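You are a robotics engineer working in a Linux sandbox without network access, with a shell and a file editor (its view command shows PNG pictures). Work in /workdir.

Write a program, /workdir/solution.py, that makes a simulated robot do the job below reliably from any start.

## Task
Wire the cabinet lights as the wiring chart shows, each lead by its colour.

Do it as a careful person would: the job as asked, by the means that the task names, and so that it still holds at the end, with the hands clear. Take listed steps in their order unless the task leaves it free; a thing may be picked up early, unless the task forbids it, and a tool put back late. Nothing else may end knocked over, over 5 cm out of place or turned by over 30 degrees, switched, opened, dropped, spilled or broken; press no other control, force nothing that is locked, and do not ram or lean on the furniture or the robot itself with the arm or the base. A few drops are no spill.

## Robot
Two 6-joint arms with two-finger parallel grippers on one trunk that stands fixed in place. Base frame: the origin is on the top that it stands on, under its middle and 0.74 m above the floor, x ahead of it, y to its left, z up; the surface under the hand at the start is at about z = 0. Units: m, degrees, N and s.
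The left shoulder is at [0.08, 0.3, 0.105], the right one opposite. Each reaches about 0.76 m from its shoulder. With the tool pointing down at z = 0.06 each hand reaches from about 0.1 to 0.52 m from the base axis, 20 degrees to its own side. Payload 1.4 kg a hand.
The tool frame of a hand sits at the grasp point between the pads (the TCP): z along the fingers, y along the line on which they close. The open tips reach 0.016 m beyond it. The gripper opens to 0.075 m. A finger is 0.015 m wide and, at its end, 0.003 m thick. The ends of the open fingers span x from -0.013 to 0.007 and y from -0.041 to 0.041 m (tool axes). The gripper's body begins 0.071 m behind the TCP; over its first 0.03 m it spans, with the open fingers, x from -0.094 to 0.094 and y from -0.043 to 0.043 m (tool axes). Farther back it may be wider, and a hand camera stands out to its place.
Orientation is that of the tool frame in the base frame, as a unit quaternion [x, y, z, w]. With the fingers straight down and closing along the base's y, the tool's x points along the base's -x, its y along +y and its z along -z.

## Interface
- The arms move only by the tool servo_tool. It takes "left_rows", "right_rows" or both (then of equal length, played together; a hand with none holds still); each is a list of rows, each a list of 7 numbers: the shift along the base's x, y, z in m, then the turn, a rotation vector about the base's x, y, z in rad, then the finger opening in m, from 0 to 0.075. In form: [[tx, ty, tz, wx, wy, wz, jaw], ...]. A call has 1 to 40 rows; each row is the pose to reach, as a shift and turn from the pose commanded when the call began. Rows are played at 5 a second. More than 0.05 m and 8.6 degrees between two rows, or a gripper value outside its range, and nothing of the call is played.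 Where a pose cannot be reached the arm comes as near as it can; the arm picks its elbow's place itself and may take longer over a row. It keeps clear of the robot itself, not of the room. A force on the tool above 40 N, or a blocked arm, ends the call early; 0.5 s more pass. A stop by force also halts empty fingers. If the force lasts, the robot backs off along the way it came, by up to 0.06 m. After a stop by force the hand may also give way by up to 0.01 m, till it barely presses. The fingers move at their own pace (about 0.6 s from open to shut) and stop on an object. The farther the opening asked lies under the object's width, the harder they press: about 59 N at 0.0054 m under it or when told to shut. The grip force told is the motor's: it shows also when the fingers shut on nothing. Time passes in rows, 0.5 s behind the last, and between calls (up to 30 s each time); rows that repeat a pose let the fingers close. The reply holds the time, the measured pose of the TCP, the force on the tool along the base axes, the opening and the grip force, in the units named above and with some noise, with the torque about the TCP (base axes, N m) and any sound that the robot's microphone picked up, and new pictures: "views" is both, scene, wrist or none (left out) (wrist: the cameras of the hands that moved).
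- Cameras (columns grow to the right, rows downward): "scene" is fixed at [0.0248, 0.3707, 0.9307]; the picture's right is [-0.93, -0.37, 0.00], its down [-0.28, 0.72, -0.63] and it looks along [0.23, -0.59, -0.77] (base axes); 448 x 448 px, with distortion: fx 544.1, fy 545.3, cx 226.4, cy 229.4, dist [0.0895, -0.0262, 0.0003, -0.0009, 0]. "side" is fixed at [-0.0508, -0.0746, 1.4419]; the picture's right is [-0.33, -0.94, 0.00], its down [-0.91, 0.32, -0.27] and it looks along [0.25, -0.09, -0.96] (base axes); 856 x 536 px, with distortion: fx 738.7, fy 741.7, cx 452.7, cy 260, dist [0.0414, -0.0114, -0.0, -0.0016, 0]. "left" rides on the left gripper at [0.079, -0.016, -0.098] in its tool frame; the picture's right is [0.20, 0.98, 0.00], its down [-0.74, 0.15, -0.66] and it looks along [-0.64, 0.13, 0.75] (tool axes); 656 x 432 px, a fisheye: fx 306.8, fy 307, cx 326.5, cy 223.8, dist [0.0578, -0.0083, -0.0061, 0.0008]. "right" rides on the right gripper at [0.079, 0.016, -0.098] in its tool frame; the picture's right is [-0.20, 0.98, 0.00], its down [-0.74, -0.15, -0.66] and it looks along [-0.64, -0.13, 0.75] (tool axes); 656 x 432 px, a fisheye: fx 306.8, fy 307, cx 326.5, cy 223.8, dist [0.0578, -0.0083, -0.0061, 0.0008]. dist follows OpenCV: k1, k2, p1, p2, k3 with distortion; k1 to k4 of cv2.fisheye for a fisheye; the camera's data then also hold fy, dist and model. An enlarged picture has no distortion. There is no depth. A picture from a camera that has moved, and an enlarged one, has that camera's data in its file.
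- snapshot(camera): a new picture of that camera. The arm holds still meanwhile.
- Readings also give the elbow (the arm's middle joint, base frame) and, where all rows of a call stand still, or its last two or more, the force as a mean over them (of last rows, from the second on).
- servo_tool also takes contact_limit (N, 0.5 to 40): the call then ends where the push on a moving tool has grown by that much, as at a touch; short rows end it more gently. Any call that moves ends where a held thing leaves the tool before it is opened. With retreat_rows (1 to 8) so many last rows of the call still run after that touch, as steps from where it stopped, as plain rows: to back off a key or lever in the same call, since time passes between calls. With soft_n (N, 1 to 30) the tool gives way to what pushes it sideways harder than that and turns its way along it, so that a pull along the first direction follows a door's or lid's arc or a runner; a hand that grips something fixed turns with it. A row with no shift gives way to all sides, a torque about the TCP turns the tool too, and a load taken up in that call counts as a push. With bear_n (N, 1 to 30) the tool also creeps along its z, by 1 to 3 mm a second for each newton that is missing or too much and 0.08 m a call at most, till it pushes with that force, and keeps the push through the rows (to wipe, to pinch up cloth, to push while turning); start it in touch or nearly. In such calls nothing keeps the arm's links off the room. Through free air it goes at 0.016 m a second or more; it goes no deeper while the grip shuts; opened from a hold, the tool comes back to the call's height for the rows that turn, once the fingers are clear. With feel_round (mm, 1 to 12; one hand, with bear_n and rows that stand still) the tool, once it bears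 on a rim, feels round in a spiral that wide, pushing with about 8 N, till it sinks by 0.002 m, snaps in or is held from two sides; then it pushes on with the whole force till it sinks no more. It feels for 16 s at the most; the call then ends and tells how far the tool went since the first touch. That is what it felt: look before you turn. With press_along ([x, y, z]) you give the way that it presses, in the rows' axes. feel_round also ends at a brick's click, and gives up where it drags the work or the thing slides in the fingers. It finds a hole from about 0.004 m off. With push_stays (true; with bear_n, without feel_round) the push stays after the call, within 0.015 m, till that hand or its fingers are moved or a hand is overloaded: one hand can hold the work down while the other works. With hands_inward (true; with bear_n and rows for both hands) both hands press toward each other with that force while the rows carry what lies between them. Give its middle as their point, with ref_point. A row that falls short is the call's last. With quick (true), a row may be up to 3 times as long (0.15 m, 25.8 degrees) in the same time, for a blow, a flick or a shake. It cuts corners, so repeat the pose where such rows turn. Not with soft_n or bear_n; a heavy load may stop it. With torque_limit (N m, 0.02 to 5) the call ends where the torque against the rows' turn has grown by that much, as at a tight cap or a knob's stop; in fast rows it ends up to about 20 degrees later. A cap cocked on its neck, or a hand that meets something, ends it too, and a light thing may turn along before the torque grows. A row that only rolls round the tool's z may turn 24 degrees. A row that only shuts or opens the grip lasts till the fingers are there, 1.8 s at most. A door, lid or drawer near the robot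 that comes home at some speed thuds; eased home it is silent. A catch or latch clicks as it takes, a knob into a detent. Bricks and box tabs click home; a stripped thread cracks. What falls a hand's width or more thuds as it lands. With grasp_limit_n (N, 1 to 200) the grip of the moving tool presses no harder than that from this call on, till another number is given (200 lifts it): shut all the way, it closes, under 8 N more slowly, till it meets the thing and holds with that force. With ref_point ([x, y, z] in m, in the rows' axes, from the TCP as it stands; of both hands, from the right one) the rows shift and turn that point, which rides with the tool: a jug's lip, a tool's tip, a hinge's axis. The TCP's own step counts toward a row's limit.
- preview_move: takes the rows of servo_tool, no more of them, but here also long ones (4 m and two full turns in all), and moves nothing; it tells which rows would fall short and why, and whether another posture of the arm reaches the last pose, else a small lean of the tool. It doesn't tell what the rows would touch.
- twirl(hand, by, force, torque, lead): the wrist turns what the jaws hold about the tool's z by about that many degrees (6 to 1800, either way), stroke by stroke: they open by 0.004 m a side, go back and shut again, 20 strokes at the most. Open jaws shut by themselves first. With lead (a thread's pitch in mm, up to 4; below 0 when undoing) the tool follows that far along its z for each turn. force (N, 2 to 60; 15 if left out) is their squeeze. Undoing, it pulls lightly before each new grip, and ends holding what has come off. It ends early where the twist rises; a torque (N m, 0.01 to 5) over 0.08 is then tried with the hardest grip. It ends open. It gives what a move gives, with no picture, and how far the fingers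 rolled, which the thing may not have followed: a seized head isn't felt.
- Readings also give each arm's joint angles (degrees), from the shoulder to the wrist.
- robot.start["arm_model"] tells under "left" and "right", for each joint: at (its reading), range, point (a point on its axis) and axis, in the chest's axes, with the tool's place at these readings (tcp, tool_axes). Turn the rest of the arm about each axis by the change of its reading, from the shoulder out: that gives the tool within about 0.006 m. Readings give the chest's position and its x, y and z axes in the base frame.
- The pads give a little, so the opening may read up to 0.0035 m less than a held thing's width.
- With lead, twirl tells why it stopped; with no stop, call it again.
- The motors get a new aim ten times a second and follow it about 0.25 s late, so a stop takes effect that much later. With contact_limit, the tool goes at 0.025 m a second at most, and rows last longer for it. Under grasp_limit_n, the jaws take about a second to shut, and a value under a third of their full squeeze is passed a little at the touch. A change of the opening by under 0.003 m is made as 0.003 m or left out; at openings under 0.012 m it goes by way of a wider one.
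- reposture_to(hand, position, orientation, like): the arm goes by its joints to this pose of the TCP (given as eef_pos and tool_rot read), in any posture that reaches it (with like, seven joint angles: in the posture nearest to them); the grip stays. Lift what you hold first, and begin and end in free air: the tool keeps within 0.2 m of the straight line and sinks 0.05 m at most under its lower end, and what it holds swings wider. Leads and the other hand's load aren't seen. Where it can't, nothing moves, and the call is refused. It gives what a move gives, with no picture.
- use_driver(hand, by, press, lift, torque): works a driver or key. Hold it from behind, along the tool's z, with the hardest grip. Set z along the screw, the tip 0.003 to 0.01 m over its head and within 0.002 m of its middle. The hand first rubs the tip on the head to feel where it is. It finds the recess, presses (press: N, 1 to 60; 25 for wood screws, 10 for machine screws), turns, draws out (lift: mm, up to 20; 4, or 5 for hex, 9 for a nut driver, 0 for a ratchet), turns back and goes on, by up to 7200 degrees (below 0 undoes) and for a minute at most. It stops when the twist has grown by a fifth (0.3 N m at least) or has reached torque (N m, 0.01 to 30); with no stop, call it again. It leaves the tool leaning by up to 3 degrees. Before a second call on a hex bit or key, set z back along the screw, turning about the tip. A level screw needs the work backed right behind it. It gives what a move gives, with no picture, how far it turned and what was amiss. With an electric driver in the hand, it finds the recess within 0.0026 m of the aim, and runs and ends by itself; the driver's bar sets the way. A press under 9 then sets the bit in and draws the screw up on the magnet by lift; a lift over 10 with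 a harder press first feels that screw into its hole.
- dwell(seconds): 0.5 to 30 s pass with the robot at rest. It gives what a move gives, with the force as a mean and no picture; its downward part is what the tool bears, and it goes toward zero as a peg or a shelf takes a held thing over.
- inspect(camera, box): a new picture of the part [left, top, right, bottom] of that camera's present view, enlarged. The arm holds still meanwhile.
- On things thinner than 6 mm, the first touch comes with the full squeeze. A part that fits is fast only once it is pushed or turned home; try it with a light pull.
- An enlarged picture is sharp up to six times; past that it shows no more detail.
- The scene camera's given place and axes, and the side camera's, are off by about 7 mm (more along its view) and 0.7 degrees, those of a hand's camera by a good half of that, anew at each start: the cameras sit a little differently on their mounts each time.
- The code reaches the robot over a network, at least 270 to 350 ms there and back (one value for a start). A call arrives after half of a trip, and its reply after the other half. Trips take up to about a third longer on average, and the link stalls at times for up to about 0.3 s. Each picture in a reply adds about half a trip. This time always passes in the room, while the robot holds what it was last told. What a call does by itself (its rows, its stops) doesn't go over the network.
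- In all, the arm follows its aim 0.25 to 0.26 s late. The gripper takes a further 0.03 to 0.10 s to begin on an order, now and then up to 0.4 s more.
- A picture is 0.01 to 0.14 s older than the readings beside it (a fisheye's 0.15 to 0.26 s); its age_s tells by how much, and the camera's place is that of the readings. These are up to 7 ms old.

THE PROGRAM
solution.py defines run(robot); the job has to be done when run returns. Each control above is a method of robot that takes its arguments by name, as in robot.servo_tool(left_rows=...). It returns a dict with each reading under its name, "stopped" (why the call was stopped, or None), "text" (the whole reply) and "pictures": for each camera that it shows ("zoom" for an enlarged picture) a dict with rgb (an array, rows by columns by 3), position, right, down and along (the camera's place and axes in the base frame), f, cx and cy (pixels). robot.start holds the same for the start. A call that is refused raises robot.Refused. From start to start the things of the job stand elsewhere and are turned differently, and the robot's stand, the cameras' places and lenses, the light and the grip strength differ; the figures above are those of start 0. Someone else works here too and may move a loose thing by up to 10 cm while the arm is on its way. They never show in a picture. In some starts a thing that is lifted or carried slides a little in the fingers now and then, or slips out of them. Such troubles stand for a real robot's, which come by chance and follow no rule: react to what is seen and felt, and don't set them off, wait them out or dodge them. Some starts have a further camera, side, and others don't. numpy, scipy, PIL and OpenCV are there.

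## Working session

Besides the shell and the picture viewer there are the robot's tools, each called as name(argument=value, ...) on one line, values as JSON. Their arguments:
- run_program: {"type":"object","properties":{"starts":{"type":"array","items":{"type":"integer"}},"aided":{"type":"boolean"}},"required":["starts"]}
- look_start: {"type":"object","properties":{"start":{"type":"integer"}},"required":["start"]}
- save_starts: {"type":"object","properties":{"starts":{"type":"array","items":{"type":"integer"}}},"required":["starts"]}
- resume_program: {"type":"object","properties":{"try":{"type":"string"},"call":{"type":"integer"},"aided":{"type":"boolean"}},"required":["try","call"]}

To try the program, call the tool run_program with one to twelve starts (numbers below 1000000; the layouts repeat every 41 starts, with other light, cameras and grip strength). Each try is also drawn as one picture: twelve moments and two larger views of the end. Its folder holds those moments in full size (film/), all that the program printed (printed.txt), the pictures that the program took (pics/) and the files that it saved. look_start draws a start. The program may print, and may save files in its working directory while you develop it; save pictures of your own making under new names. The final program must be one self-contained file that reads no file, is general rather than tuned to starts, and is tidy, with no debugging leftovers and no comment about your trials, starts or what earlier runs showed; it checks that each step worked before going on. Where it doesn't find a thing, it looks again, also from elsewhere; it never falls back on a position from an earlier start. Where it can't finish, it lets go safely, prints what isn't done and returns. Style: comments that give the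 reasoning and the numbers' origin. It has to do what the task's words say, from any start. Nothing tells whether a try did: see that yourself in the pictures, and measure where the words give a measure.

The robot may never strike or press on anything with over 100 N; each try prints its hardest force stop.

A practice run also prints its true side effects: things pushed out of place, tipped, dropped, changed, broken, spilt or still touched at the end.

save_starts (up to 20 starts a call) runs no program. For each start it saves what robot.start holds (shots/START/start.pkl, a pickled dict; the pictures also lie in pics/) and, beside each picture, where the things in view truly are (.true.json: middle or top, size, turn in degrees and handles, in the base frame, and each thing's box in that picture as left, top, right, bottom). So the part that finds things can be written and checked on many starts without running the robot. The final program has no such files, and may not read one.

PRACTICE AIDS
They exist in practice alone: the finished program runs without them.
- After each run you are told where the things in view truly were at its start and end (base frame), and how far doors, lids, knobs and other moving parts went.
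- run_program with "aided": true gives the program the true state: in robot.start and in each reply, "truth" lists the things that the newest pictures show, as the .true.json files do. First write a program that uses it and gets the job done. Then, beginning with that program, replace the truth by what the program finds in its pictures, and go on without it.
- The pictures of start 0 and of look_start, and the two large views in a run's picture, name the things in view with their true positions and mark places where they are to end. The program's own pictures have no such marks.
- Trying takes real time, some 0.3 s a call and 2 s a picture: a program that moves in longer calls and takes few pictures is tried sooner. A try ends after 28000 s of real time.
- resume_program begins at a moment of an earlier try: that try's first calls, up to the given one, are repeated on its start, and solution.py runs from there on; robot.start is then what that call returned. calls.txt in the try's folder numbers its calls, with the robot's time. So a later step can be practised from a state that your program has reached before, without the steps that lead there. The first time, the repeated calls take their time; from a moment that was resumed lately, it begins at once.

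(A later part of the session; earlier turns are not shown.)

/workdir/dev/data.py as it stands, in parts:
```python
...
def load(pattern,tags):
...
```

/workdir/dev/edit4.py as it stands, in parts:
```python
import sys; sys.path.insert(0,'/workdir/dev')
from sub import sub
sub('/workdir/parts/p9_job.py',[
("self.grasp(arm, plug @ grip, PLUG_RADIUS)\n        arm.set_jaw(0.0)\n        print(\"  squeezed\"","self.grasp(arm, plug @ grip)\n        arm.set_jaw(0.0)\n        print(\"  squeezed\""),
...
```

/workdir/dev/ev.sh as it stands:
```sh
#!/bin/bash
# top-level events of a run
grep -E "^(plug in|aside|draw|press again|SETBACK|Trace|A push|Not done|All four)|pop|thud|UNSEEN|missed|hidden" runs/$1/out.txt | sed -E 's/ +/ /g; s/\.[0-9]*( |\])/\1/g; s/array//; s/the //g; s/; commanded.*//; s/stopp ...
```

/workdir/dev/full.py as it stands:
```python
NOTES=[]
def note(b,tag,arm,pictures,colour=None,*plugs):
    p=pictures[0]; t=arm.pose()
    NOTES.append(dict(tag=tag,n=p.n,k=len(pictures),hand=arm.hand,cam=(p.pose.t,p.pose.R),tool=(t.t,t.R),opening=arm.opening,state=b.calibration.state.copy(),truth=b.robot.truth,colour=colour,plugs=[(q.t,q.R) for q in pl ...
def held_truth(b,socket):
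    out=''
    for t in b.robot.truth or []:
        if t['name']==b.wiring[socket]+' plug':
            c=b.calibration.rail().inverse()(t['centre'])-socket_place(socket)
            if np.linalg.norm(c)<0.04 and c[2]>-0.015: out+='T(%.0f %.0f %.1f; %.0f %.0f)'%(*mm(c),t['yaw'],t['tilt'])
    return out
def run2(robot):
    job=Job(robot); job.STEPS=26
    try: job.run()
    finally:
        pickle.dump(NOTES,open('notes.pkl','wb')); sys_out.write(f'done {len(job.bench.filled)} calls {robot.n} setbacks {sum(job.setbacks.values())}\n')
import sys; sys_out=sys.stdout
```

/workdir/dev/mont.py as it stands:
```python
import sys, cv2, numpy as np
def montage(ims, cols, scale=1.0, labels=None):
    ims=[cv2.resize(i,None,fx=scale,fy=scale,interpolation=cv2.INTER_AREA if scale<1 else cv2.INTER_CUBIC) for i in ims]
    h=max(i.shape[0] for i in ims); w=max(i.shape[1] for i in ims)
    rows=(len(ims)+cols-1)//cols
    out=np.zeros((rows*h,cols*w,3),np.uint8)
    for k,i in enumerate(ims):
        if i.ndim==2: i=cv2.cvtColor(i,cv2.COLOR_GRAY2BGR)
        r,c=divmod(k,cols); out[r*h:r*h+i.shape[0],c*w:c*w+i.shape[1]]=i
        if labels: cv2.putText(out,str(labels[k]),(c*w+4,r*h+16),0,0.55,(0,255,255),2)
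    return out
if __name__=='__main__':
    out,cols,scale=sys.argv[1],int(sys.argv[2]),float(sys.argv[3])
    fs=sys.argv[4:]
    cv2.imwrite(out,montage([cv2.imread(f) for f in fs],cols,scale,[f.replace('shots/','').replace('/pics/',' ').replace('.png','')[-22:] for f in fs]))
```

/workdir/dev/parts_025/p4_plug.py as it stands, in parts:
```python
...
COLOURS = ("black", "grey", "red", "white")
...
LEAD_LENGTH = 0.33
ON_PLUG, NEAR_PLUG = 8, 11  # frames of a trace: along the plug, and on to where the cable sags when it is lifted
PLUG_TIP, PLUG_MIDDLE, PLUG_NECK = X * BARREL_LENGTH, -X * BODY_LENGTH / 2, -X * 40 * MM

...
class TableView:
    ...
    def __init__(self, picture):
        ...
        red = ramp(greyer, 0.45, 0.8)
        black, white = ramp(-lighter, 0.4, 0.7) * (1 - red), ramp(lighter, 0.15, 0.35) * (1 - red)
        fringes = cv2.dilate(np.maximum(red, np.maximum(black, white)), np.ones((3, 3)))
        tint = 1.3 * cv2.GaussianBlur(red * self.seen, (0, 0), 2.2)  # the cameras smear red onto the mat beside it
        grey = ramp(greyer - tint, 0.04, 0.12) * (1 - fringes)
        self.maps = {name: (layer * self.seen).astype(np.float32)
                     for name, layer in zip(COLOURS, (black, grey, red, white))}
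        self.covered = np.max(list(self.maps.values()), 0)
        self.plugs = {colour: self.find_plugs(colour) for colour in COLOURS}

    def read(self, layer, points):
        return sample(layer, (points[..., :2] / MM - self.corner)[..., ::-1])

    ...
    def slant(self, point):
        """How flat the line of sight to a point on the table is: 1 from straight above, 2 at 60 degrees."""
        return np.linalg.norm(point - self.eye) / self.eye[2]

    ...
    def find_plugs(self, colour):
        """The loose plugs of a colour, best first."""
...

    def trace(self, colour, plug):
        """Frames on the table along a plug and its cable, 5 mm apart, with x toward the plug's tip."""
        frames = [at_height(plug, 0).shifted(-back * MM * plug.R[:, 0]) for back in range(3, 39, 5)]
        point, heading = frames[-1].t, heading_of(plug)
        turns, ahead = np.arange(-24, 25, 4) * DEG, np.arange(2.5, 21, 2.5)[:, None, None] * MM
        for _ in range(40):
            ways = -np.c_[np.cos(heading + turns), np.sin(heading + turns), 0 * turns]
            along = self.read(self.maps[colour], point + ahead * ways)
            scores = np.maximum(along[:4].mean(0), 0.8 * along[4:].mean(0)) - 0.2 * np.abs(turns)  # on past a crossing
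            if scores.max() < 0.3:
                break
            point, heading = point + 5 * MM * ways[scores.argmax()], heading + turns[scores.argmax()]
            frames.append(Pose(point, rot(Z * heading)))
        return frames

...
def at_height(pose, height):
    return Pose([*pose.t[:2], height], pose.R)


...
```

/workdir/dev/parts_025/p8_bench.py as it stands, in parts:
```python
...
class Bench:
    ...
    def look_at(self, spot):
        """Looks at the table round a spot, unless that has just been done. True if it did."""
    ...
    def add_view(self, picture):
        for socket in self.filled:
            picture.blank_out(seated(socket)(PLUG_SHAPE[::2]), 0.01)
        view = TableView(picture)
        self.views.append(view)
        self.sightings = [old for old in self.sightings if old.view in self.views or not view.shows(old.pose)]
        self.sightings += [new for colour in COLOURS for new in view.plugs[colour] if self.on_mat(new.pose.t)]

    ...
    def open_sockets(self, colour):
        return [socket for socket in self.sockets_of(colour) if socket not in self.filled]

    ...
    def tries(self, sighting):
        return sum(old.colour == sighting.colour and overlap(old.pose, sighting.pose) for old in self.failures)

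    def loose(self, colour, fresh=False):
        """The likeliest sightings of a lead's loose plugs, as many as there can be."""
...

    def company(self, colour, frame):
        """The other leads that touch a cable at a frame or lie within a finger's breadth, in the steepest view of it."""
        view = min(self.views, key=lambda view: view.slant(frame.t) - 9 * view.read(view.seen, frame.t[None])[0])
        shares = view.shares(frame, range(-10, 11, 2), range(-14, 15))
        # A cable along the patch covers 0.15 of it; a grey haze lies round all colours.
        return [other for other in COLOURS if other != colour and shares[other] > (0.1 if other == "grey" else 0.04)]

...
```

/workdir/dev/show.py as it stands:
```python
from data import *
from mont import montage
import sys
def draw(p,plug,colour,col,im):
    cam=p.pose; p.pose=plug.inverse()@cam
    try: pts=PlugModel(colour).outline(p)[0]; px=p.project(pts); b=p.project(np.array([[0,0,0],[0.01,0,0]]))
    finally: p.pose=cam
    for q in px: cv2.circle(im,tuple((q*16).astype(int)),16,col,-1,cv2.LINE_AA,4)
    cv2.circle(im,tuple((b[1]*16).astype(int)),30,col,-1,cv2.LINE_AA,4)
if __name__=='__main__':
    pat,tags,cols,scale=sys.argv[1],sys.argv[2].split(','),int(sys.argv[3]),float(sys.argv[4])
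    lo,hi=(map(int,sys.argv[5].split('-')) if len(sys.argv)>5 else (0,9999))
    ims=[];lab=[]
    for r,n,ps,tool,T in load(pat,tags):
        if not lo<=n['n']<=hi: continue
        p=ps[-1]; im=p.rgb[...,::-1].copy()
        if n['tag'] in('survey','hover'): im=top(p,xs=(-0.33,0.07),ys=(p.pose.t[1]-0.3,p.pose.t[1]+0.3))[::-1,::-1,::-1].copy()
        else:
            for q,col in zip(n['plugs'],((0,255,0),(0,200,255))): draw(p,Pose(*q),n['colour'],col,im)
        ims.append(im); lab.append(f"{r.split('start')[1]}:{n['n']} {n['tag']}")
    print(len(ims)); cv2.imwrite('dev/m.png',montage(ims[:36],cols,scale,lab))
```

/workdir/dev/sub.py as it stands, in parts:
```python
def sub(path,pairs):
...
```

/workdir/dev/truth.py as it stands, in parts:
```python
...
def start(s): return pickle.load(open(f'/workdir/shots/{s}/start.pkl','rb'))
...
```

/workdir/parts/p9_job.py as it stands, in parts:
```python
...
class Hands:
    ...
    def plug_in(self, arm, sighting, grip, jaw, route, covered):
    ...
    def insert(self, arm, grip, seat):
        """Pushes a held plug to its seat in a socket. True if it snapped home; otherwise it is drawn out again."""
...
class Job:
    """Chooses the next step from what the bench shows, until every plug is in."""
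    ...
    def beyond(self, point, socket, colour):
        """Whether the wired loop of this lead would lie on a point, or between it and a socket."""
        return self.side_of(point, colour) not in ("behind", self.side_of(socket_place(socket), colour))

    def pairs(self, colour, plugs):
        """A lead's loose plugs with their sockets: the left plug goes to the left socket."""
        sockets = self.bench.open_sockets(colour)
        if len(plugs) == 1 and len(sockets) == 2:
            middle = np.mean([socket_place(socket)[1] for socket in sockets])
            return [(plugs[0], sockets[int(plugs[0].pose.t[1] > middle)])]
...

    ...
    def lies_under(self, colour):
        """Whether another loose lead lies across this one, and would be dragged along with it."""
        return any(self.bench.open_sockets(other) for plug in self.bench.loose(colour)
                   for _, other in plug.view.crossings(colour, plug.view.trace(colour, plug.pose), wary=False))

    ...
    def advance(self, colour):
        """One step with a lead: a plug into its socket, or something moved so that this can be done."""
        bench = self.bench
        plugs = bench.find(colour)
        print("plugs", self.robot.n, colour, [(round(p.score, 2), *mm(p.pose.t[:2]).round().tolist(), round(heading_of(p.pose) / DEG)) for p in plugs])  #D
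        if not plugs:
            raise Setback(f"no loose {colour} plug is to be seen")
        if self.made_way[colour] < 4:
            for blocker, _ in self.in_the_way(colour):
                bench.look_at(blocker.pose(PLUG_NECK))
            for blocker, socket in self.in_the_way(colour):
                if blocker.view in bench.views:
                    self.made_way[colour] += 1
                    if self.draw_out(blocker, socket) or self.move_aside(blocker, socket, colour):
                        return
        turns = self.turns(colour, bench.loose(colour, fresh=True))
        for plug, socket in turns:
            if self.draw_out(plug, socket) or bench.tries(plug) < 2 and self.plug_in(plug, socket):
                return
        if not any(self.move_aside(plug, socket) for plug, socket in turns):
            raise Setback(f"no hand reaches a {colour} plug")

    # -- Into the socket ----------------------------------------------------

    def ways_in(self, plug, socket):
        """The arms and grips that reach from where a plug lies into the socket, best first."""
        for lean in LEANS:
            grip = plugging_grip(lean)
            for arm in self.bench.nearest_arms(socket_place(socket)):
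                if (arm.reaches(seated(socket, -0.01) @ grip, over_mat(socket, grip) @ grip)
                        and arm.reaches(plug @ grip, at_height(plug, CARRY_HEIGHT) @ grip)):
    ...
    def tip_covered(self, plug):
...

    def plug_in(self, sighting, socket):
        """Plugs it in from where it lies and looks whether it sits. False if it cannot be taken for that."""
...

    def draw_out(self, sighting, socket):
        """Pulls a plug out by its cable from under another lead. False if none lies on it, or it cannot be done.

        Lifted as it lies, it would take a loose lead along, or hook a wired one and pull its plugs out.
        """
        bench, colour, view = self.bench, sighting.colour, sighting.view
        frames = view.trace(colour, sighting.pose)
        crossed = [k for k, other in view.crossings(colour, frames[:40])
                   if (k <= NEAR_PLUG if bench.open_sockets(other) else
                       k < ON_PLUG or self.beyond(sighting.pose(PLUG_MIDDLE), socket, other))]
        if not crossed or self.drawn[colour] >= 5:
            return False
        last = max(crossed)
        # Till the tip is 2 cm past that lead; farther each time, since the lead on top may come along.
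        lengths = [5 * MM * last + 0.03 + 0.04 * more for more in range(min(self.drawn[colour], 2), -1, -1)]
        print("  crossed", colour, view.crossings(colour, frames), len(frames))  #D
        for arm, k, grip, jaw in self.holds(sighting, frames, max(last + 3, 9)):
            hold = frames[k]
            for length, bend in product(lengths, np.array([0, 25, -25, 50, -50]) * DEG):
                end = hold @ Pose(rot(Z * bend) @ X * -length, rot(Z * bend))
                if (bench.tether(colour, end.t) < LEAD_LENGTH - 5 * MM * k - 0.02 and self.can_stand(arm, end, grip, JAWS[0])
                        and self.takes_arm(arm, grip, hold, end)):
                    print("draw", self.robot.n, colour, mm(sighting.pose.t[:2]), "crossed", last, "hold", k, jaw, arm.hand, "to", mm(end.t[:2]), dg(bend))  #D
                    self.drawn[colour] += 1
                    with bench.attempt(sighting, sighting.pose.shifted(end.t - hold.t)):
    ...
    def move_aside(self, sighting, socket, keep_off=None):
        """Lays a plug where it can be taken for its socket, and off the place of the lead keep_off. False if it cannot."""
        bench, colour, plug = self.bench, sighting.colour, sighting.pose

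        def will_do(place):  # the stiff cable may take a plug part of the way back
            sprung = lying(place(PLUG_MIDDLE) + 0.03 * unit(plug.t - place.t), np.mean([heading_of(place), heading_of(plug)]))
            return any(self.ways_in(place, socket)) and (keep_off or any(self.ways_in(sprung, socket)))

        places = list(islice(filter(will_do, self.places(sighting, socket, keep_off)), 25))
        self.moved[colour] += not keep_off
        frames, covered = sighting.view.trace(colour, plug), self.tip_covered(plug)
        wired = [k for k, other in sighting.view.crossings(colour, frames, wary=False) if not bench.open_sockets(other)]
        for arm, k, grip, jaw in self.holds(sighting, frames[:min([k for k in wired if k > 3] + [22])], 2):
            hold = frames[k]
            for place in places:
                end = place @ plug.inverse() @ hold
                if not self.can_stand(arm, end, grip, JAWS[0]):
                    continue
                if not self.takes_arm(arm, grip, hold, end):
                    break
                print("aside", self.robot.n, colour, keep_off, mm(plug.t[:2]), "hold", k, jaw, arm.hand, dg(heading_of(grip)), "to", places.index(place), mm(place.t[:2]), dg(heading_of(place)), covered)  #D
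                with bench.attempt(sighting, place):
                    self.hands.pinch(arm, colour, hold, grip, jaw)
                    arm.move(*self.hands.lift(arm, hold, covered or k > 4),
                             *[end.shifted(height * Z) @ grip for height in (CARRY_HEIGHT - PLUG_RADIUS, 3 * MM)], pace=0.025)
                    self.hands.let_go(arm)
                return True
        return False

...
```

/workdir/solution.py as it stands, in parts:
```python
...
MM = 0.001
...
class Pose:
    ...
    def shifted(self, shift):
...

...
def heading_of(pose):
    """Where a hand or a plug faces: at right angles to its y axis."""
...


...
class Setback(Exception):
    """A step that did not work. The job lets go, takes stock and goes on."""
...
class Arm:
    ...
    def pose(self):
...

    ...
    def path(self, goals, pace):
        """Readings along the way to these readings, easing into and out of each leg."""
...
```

```bash
cd /workdir; cp -r parts dev/parts_026; cat > dev/edit5.py <<'E'
import sys; sys.path.insert(0,'/workdir/dev')
from sub import sub
sub('/workdir/parts/p4_plug.py',[
(("    def trace(self, colour, plug):","        turns, ahead ="),
'''    def follow(self, colour, frames):
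        """A lead's trace, carried on as far as this view shows its cable."""
        frames = list(frames)
        point, heading = frames[-1].t, heading_of(frames[-1])
'''),
("        for _ in range(40):\n            ways","        while len(frames) < FULL_TRACE:\n            ways"),
("ON_PLUG, NEAR_PLUG = 8, 11  # frames of a trace: along the plug, and on to where the cable sags when it is lifted\n",
 "# A trace is a row of frames on the table, 5 mm apart, with x toward the plug's tip. So many lie\n"
 "# along the plug, on to where the cable sags when it is lifted, and on to past the lead's middle.\n"
 "ON_PLUG, NEAR_PLUG, FULL_TRACE = 8, 11, 48\n"),
])
sub('/workdir/parts/p8_bench.py',[
(("    def company(self, colour, frame):","        shares = view.shares"),
'''    def best_view(self, point):
        """The steepest of the views that show a point."""
        return min(self.views, key=lambda view: view.slant(point) - 9 * view.read(view.seen, point[None])[0])

    def trace(self, sighting, wary=True):
        """A lead's trace from a plug on, from view to view; and where other leads lie over it."""
        plug, view, crossings, known = at_height(sighting.pose, 0), sighting.view, [], 0
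        frames = [plug.shifted(-(3 + 5 * k) * MM * plug.R[:, 0]) for k in range(ON_PLUG)]
        while True:
            frames = view.follow(sighting.colour, frames)
            crossings += [(k, other) for k, other in view.crossings(sighting.colour, frames, wary) if k >= known]
            if len(frames) == known or view not in self.views:
                return frames, crossings
            view, known = self.best_view(frames[-1](-15 * MM * X)), len(frames)

    def company(self, colour, frame):
        """The other leads that touch a cable at a frame or lie within a finger's breadth."""
        view = self.best_view(frame.t)
'''),
])
sub('/workdir/parts/p9_job.py',[
("for _, other in plug.view.crossings(colour, plug.view.trace(colour, plug.pose), wary=False))","for _, other in self.bench.trace(plug, wary=False)[1])"),
(("        turns = self.turns(colour, bench.loose(colour, fresh=True))","    # -- Into the socket"),
'''        plugs = bench.loose(colour, fresh=True)
        turns = self.turns(colour, plugs)
        for plug, socket in turns:
            if self.draw_out(plug, socket) or bench.tries(plug) < 2 and self.plug_in(plug, socket):
                return
        # A plug that cannot be taken for its socket is laid elsewhere; one that cannot be taken at all
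        # is drawn into the open by its cable; and at the worst the other end goes first after all.
        if not (any(self.move_aside(plug, socket) for plug, socket in turns)
                or any(self.draw_out(plug, socket, stuck=True) for plug, socket in turns)
                or any(self.plug_in(plug, socket) for plug, socket in self.pairs(colour, plugs))):
            raise Setback(f"no hand reaches a {colour} plug")

'''),
(("    def draw_out(self, sighting, socket):","        # Till the tip is 2 cm"),
'''    def snags(self, sighting, socket):
        """The frames of a lead's trace at which another lead keeps its plug from being carried to its socket."""
        return [k for k, other in self.bench.trace(sighting)[1]
                if (k <= NEAR_PLUG if self.bench.open_sockets(other) else
                    k < ON_PLUG or k < 40 and self.beyond(sighting.pose(PLUG_MIDDLE), socket, other))]

    def draw_out(self, sighting, socket, stuck=False):
        """Pulls a plug out by its cable from under another lead. False if none lies on it, or it cannot be done.

        Lifted as it lies, it would take a loose lead along, or hook a wired one and pull its plugs out.
        """
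        bench, colour = self.bench, sighting.colour
        if not (stuck or self.snags(sighting, socket) and self.drawn[colour] < 5):
            return False
        frames = bench.trace(sighting)[0]
        if len(frames) < FULL_TRACE:
            bench.look_at(frames[-1].t)
        frames, crossings = bench.trace(sighting)
        last = max(self.snags(sighting, socket) + [k for k, _ in crossings if stuck and k < 24], default=ON_PLUG)
        print("  crossed", colour, crossings, len(frames), stuck)  #D
'''),
('''        print("  crossed", colour, view.crossings(colour, frames), len(frames))  #D\n''',''),
('''        frames, covered = sighting.view.trace(colour, plug), self.tip_covered(plug)
        wired = [k for k, other in sighting.view.crossings(colour, frames, wary=False) if not bench.open_sockets(other)]
''','''        (frames, crossings), covered = bench.trace(sighting, wary=False), self.tip_covered(plug)
        wired = [k for k, other in crossings if not bench.open_sockets(other)]
'''),
])
E
python dev/edit5.py; bash dev/build.sh dev/full.py; python dev/names.py solution.py | tail -3; grep -n "def draw_out" -A36 parts/p9_job.py
```

```text
unused globals ['Replay', 'brief', 'run']
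unused methods/attrs ['__call__', '__getattr__', '__init__', '__matmul__']
unknown attrs []
443:    def draw_out(self, sighting, socket, stuck=False):
444-        """Pulls a plug out by its cable from under another lead. False if none lies on it, or it cannot be done.
445-
446-        Lifted as it lies, it would take a loose lead along, or hook a wired one and pull its plugs out.
447-        """
448-        bench, colour = self.bench, sighting.colour
449-        if not (stuck or self.snags(sighting, socket) and self.drawn[colour] < 5):
450-            return False
451-        frames = bench.trace(sighting)[0]
452-        if len(frames) < FULL_TRACE:
453-            bench.look_at(frames[-1].t)
454-        frames, crossings = bench.trace(sighting)
455-        last = max(self.snags(sighting, socket) + [k for k, _ in crossings if stuck and k < 24], default=ON_PLUG)
456-        print("  crossed", colour, crossings, len(frames), stuck)  #D
457-        # Till the tip is 2 cm past that lead; farther each time, since the lead on top may come along.
458-        lengths = [5 * MM * last + 0.03 + 0.04 * more for more in range(min(self.drawn[colour], 2), -1, -1)]
459-        for arm, k, grip, jaw in self.holds(sighting, frames, max(last + 3, 9)):
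460-            hold = frames[k]
461-            for length, bend in product(lengths, np.array([0, 25, -25, 50, -50]) * DEG):
462-                end = hold @ Pose(rot(Z * bend) @ X * -length, rot(Z * bend))
463-                if (bench.tether(colour, end.t) < LEAD_LENGTH - 5 * MM * k - 0.02 and self.can_stand(arm, end, grip, JAWS[0])
464-                        and self.takes_arm(arm, grip, hold, end)):
465-                    print("draw", self.robot.n, colour, mm(sighting.pose.t[:2]), "crossed", last, "hold", k, jaw, arm.hand, "to", mm(end.t[:2]), dg(bend))  #D
466-                    self.drawn[colour] += 1
467-                    with bench.attempt(sighting, sighting.pose.shifted(end.t - hold.t)):
468-                        self.hands.pinch(arm, colour, hold, grip, jaw)
469-                        arm.move(*[frame.shifted(height * MM * Z) @ grip  # just over what else lies there
470-                                   for frame, height in ((hold, 13), (end, 13), (end, 3))], pace=0.012)
471-                        self.hands.let_go(arm)
472-                    return True
473-        return False
474-
475-    def places(self, sighting, socket, keep_off):
476-        """Poses on the table to which a plug can be moved, best first: bare, near, and under no other lead."""
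477-        bench, colour, plug = self.bench, sighting.colour, sighting.pose
478-        target, mate = socket_place(socket), next(other for other in bench.sockets_of(colour) if other != socket)
479-        order, partner = np.sign(target[1] - socket_place(mate)[1]), self.partner(sighting)
```

```bash
cd /workdir; python - <<'E'
import sys; sys.path.insert(0,'/workdir/dev')
from sub import sub
sub('/workdir/parts/p9_job.py',[
('''        return [k for k, other in self.bench.trace(sighting)[1]
                if (k <= NEAR_PLUG if self.bench.open_sockets(other) else
                    k < ON_PLUG or k < 40 and self.beyond(sighting.pose(PLUG_MIDDLE), socket, other))]
''','''        return [k for k, other in self.bench.trace(sighting)[1] if k < FULL_TRACE - 8  # which leaves some to hold
                and (k <= NEAR_PLUG if self.bench.open_sockets(other) else
                     k < ON_PLUG or self.beyond(sighting.pose(PLUG_MIDDLE), socket, other))]
''')])
E
bash dev/build.sh dev/full.py
cat > dev/t51.py <<'E'
# replay a run offline with the present code, until it asks for something else
import sys,io,contextlib,traceback
sys.path.insert(0,'/workdir'); import solution as S, numpy as np
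class Stop(BaseException): pass
class Dead:
    class Refused(Exception): pass
class R(S.Replay):
    def __getattr__(s,name):
        def f(**k):
            s.n+=1
            if s.n>=len(s.old): raise Stop('end')
            n,kk,o=s.old[s.n]
            same=n==name and all(np.shape(k[a])==np.shape(kk.get(a)) and (np.allclose(k[a],kk[a],atol=2e-3) if not isinstance(k[a],str) else k[a]==kk[a]) for a in k)
            if not same: raise Stop(f'diverged at {s.n}: {name} vs {n}')
            s.truth=o.get('truth',s.truth); return o
        return f
for run in sys.argv[1:]:
    robot=R(Dead,run,100000); job=S.Job(robot); buf=io.StringIO()
    try:
        with contextlib.redirect_stdout(buf): job.run()
    except Stop as e: print(run,e)
    else: print(run,'same to the end')
    lines=[l for l in buf.getvalue().split('\n') if l.startswith(('aside','draw','plug','SET','  costs','  crossed'))]
    print('\n'.join('    '+l[:170] for l in lines[-4:]))
E
python dev/t51.py 026_start19 026_start17 026_start2 026_start4 026_start8 026_start10 026_start11 026_start13
```

```text
026_start19 diverged at 33: servo_tool vs preview_move
      costs [('black', 2, False), ('grey', 2, False), ('red', 1, True), ('white', 2, False)]
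    plugs 32 black [(1.0, -118.0, 247.0, 24), (0.99, -158.0, 338.0, 24)]
026_start17 same to the end
    plug in 393 grey [-42.  296.6] DRIVER A left 22.0 0.028 False
      costs [('grey', 0, False)]
    plugs 424 grey [(0.91, -36.0, 350.0, -3)]
    plug in 427 grey [-35.6 350.3] SPOT IN left 22.0 0.028 False
026_start2 same to the end
    plug in 352 red [ -42.7 -129.6] SHORT BAR IN right 22.0 0.028 False
      costs [('red', 0, False)]
    plugs 385 red [(0.98, -45.0, -99.0, 45)]
    plug in 388 red [-45.1 -98.8] LONG BAR LINK right 22.0 0.028 False
026_start4 diverged at 261: preview_move vs preview_move
    plugs 222 red [(1.0, -80.0, -139.0, 6), (1.0, -96.0, -39.0, 9)]
    plug in 225 red [ -79.7 -139. ] SHORT BAR IN right 22.0 0.028 False
      costs [('red', 0, False), ('white', 1, False)]
    plugs 257 red [(1.0, -118.0, -72.0, 69)]
026_start8 same to the end
    plug in 342 grey [-58.4 234.4] SPOT IN left 22.0 0.028 False
      costs [('grey', 0, False)]
    plugs 376 grey [(0.9, -189.0, 109.0, -87)]
    plug in 383 grey [-189.3  109. ] DRIVER A left 22.0 0.021 False
026_start10 same to the end
    plug in 348 white [-109.5 -183. ] DIMMER OUT left 22.0 0.028 False
      costs [('white', 0, False)]
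    plugs 385 white [(0.99, -201.0, -228.0, -96)]
    plug in 389 white [-201.1 -227.9] LONG BAR IN left 22.0 0.028 False
026_start11 same to the end
    plug in 329 red [ -45.1 -172.3] SHORT BAR IN right 22.0 0.028 False
      costs [('red', 0, False)]
    plugs 362 red [(1.0, -43.0, -99.0, 42)]
    plug in 365 red [-43. -99.] LONG BAR LINK right 22.0 0.028 False
026_start13 same to the end
    plug in 326 red [-117.2 -121.6] SHORT BAR IN right 22.0 0.028 False
      costs [('red', 0, False)]
    plugs 358 red [(1.0, -162.0, -79.0, 75)]
    plug in 361 red [-161.6  -79. ] LONG BAR LINK right 22.0 0.028 False
```

```bash
cd /workdir; bash dev/ev.sh 026_start4 150; grep -n -A4 "plugs 257" runs/026_start4/out.txt | cut -c1-200;  python dev/t32.py 3 500 026_start4:250-262:survey,check,wide
```

```text
aside 38 black grey [-52 276 ] hold 2 0 left -0 to 0 [-187 264] -0 False
plug in 55 grey [-43 149] SPOT IN left 22 0 False
plug in 93 grey [-60 104] DRIVER A left 22 0 False
plug in 133 black [-93 188 ] DIMMER IN left 22 0 False
plug in 170 black [-190 289] DRIVER B left 22 0 True
aside 209 white red [-136 -232] hold 2 0 right -0 to 0 [-187 -252] -0 False
plug in 225 red [ -79 -139 ] SHORT BAR IN right 22 0 False
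draw 261 white [-156 -266] crossed 3 hold 9 0 right to [-241 -229] 0.0
plug in 277 red [-117 -72] LONG BAR LINK right 22 0 False
draw 311 white [-161 -248 ] crossed 0 hold 9 0 right to [-273 -211 ] 0.0
plug in 327 white [-197 -231] DIMMER OUT right 22 0 False
 missed 356 [4 3 6] [ 0 -0 -0 ] 1.14455231422596
plug in 369 white [-180 -221] LONG BAR IN left 22 0 False
 missed 380 [-0 6 7] [0 0 0] 4.473253849269008
All four leads are wired as chart shows.
145:plugs 257 red [(1.0, -118.0, -72.0, 69)]
146-  crossed white [(2, 'red'), (3, 'red')] 23
147-draw 261 white [-156.3 -266.7] crossed 3 hold 9 0.028 right to [-241.6 -229.8] 0.0
148-  pinch 263 0.99 [1.]
149-  glide 264 [ 1.5 -1.2 -5.3]
3
```

View /workdir/dev/m.png

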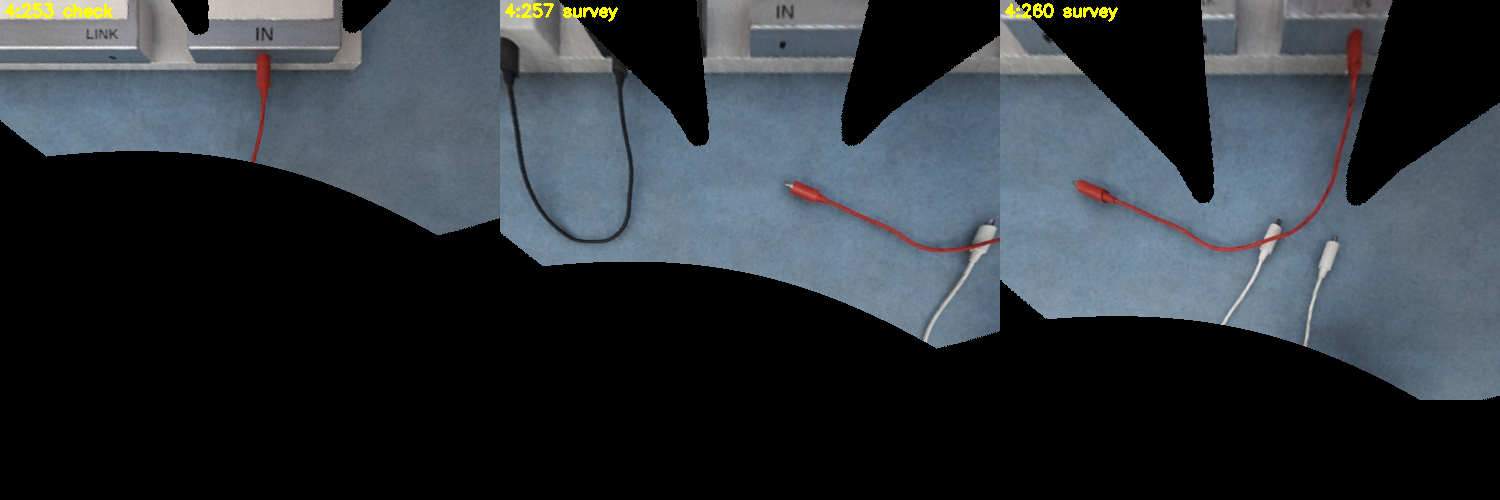

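```bash
cd /workdir; cat parts/p0_head.py parts/p1_geom.py
```

```text
"""Wire the cabinet lights: plug each lead into the sockets that the chart gives."""
from collections import Counter, namedtuple
from contextlib import contextmanager, suppress
from itertools import islice, product

import cv2
import numpy as np
from scipy.ndimage import map_coordinates, minimum_filter1d, uniform_filter1d
from scipy.spatial.transform import Rotation

MM = 0.001
DEG = np.pi / 180
X, Y, Z = np.eye(3)
HANDS = ("left", "right")


# ---------------------------------------------------------------------------
# Poses and cameras
# ---------------------------------------------------------------------------

def rot(vector):
    return cv2.Rodrigues(np.asarray(vector, float))[0]


def rotvec(matrix):
    return Rotation.from_matrix(matrix).as_rotvec()


def unit(v):
    return v / np.maximum(np.linalg.norm(v, axis=-1, keepdims=True), 1e-12)


def dot(a, b):
    return (a * b).sum(-1)


def wrap(angle):
    return (angle + np.pi) % (2 * np.pi) - np.pi


def filled(corners, count):
    """So many points on the line from each of these corners to each other one."""
    share = np.linspace(0, 1, count)[:, None, None, None]
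    return (corners[:, None] * share + corners[None] * (1 - share)).reshape(-1, 3)


class Pose:
    """A place t and axes R (as columns)."""

    def __init__(self, t, R):
        self.t, self.R = np.asarray(t, float), np.asarray(R, float)

    def __matmul__(self, other):
        return Pose(self.t + self.R @ other.t, self.R @ other.R)

    def __call__(self, points):
        return np.asarray(points, float) @ self.R.T + self.t

    def inverse(self):
        return Pose(-self.R.T @ self.t, self.R.T)

    def moved(self, step, pivot=None):
        """Shifted by step[:3] and turned by step[3:] about the pivot."""
        pivot = self.t if pivot is None else pivot
        turn = rot(step[3:])
        return Pose(pivot + turn @ (self.t - pivot) + step[:3], turn @ self.R)

    def shifted(self, shift):
        return Pose(self.t + shift, self.R)

    def step_to(self, other):
        return np.r_[other.t - self.t, rotvec(other.R @ self.R.T)]


def tool_axes(heading, lean):
    """Fingers down, leaning forward by lean, with the hand's camera looking along heading."""
    return rot(Z * heading) @ rot(-Y * lean) @ np.diag([-1.0, 1.0, -1.0])


def heading_of(pose):
    """Where a hand or a plug faces: at right angles to its y axis."""
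    return np.arctan2(-pose.R[0, 1], pose.R[1, 1])


class Picture:
    """A picture with its lens. pose starts as the camera's read place in the base frame."""

    def __init__(self, data):
        self.rgb = data["rgb"]
        axes = np.array([data["right"], data["down"], data["along"]], float).T
        self.pose = Pose(data["position"], Rotation.from_matrix(axes).as_matrix())
        self.f = np.array([data["f"], data.get("fy", data["f"])], float)
        self.centre = np.array([data["cx"], data["cy"]], float)
        self.fisheye = data.get("model") == "fisheye"
        self.dist = np.array(data["dist"], float) if self.fisheye else None
        # Logarithms make edges independent of exposure; blue against red tells the mat from all else.
        log = np.log(cv2.GaussianBlur(self.rgb.astype(np.float32), (0, 0), 0.7) + 12)
        self.light, self.blue = log.mean(2), log[..., 2] - log[..., 0]
        self.usable = np.zeros(self.rgb.shape[:2], np.uint8)
        self.usable[4:-4, 4:-4] = 1
        if self.fisheye:  # its image circle ends 1.14 f from the middle
            v, u = np.indices(self.usable.shape)
            self.usable[np.hypot(u - self.centre[0], v - self.centre[1]) > 1.11 * self.f[0]] = 0

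    def _bend(self, angle):
        k, a2 = self.dist, angle * angle
        return 1 + a2 * (k[0] + a2 * (k[1] + a2 * (k[2] + a2 * k[3])))

    def project(self, points):
        p = (np.asarray(points, float) - self.pose.t) @ self.pose.R
        if self.fisheye:
            r = np.hypot(p[..., 0], p[..., 1]) + 1e-12
            angle = np.minimum(np.arctan2(r, p[..., 2]), 1.5)
            return p[..., :2] * (angle * self._bend(angle) / r)[..., None] * self.f + self.centre
        return p[..., :2] / np.maximum(p[..., 2:], 1e-3) * self.f + self.centre

    def sees(self, pixels):
        return sample(self.usable, pixels, order=0) > 0

    def blank_out(self, corners, margin):
        """Marks the convex solid with these corners as unusable, and margin (rad) round it."""
        hull = cv2.convexHull(np.clip(self.project(filled(corners, 5)), -4000, 4000).astype(np.int32))
        cv2.fillConvexPoly(self.usable, hull, 0)
        cv2.polylines(self.usable, [hull], True, 0, int(2 * margin * self.f[0]) + 1)


def sample(image, pixels, order=1):
    return map_coordinates(image, [pixels[..., 1], pixels[..., 0]], order=order, mode="constant")


def normals(picture, points, along, outward):
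    """Pixels of outline points, and there the unit directions along and out of the outline."""
    pixels = picture.project(points)
    tangent = unit(picture.project(points + 1e-4 * along) - pixels)
    normal = tangent[..., ::-1] * [1, -1]
    side = np.sign(dot(picture.project(points + 1e-4 * outward) - pixels, normal))
    return pixels, tangent, normal * side[..., None]


def slopes(image, pixels, tangent, normal, offsets):
    """The image's rise over 1.5 px across an outline, at these offsets from it."""
    across = np.r_[offsets[0] - 0.75 + 0.5 * np.arange(len(offsets) + 3)]
    line = pixels[:, None] + across[None, :, None] * normal[:, None]
    profile = sum(sample(image, line + k * tangent[:, None]) for k in (-1, 0, 1)) / 3
    return profile[:, 3:] - profile[:, :-3]


def peaks(response, offsets):
    """Per row, the offset and the height of the highest true peak."""
    inner = response[:, 1:-1]
    inner = np.where((inner >= response[:, :-2]) & (inner >= response[:, 2:]), inner, 0)
    row, column = np.arange(len(response)), inner.argmax(1) + 1
    before, height, after = (response[row, column + k] for k in (-1, 0, 1))
    shift = 0.25 * (before - after) / np.minimum(before - 2 * height + after, -1e-9)
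    return offsets[column] + np.clip(shift, -0.25, 0.25), inner.max(1)
```

```bash
cd /workdir; cat > dev/t52.py <<'E'
import sys,io,contextlib,resource,gc,pickle
def mb(): return resource.getrusage(0).ru_maxrss//1000
sys.path.insert(0,'/workdir'); import solution as S, numpy as np
print('import',mb())
class Stream:
    class Refused(Exception): pass
    def __init__(s,run):
        s.f=open(f'/workdir/runs/{run}/log.pkl','rb'); s.start=pickle.load(s.f)[2]; s.n=0; s.truth=s.start.get('truth')
    def __getattr__(s,name):
        def f(**k):
            s.n+=1; n,_,o=pickle.load(s.f); assert n==name,(s.n,n,name)
            if s.n in(1,5,10,20,33,100,200,300,400): sys.stderr.write(f'{s.n} {mb()} views {sum(isinstance(o,S.TableView) for o in gc.get_objects())}\n')
            return o
        return f
r=Stream(sys.argv[1]); job=S.Job(r)
with contextlib.redirect_stdout(io.StringIO()): job.run()
print(mb())
E
python dev/t52.py 026_start13
```

```text
import 82
7351 170 views 0
5 170 views 0
10 200 views 2
20 247 views 5
33 277 views 8
100 372 views 13
200 507 views 26
300 617 views 34
400 691 views 40
```

```bash
cd /workdir; grep -n "\.plugs" parts/*.py; python - <<'E'
import sys; sys.path.insert(0,'/workdir/dev')
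from sub import sub
sub('/workdir/parts/p4_plug.py',[("        self.plugs = {colour: self.find_plugs(colour) for colour in COLOURS}\n","")])
sub('/workdir/parts/p8_bench.py',[("for new in view.plugs[colour] if","for new in view.find_plugs(colour) if")])
E
bash dev/build.sh dev/full.py; python dev/t52.py 026_start13
```

```text
parts/p4_plug.py:128:        self.plugs = {colour: self.find_plugs(colour) for colour in COLOURS}
parts/p8_bench.py:135:        self.sightings += [new for colour in COLOURS for new in view.plugs[colour] if self.on_mat(new.pose.t)]
import 82
3701 162 views 0
5 162 views 0
10 196 views 2
20 242 views 5
33 270 views 8
100 352 views 11
200 370 views 7
300 370 views 3
400 370 views 4
```

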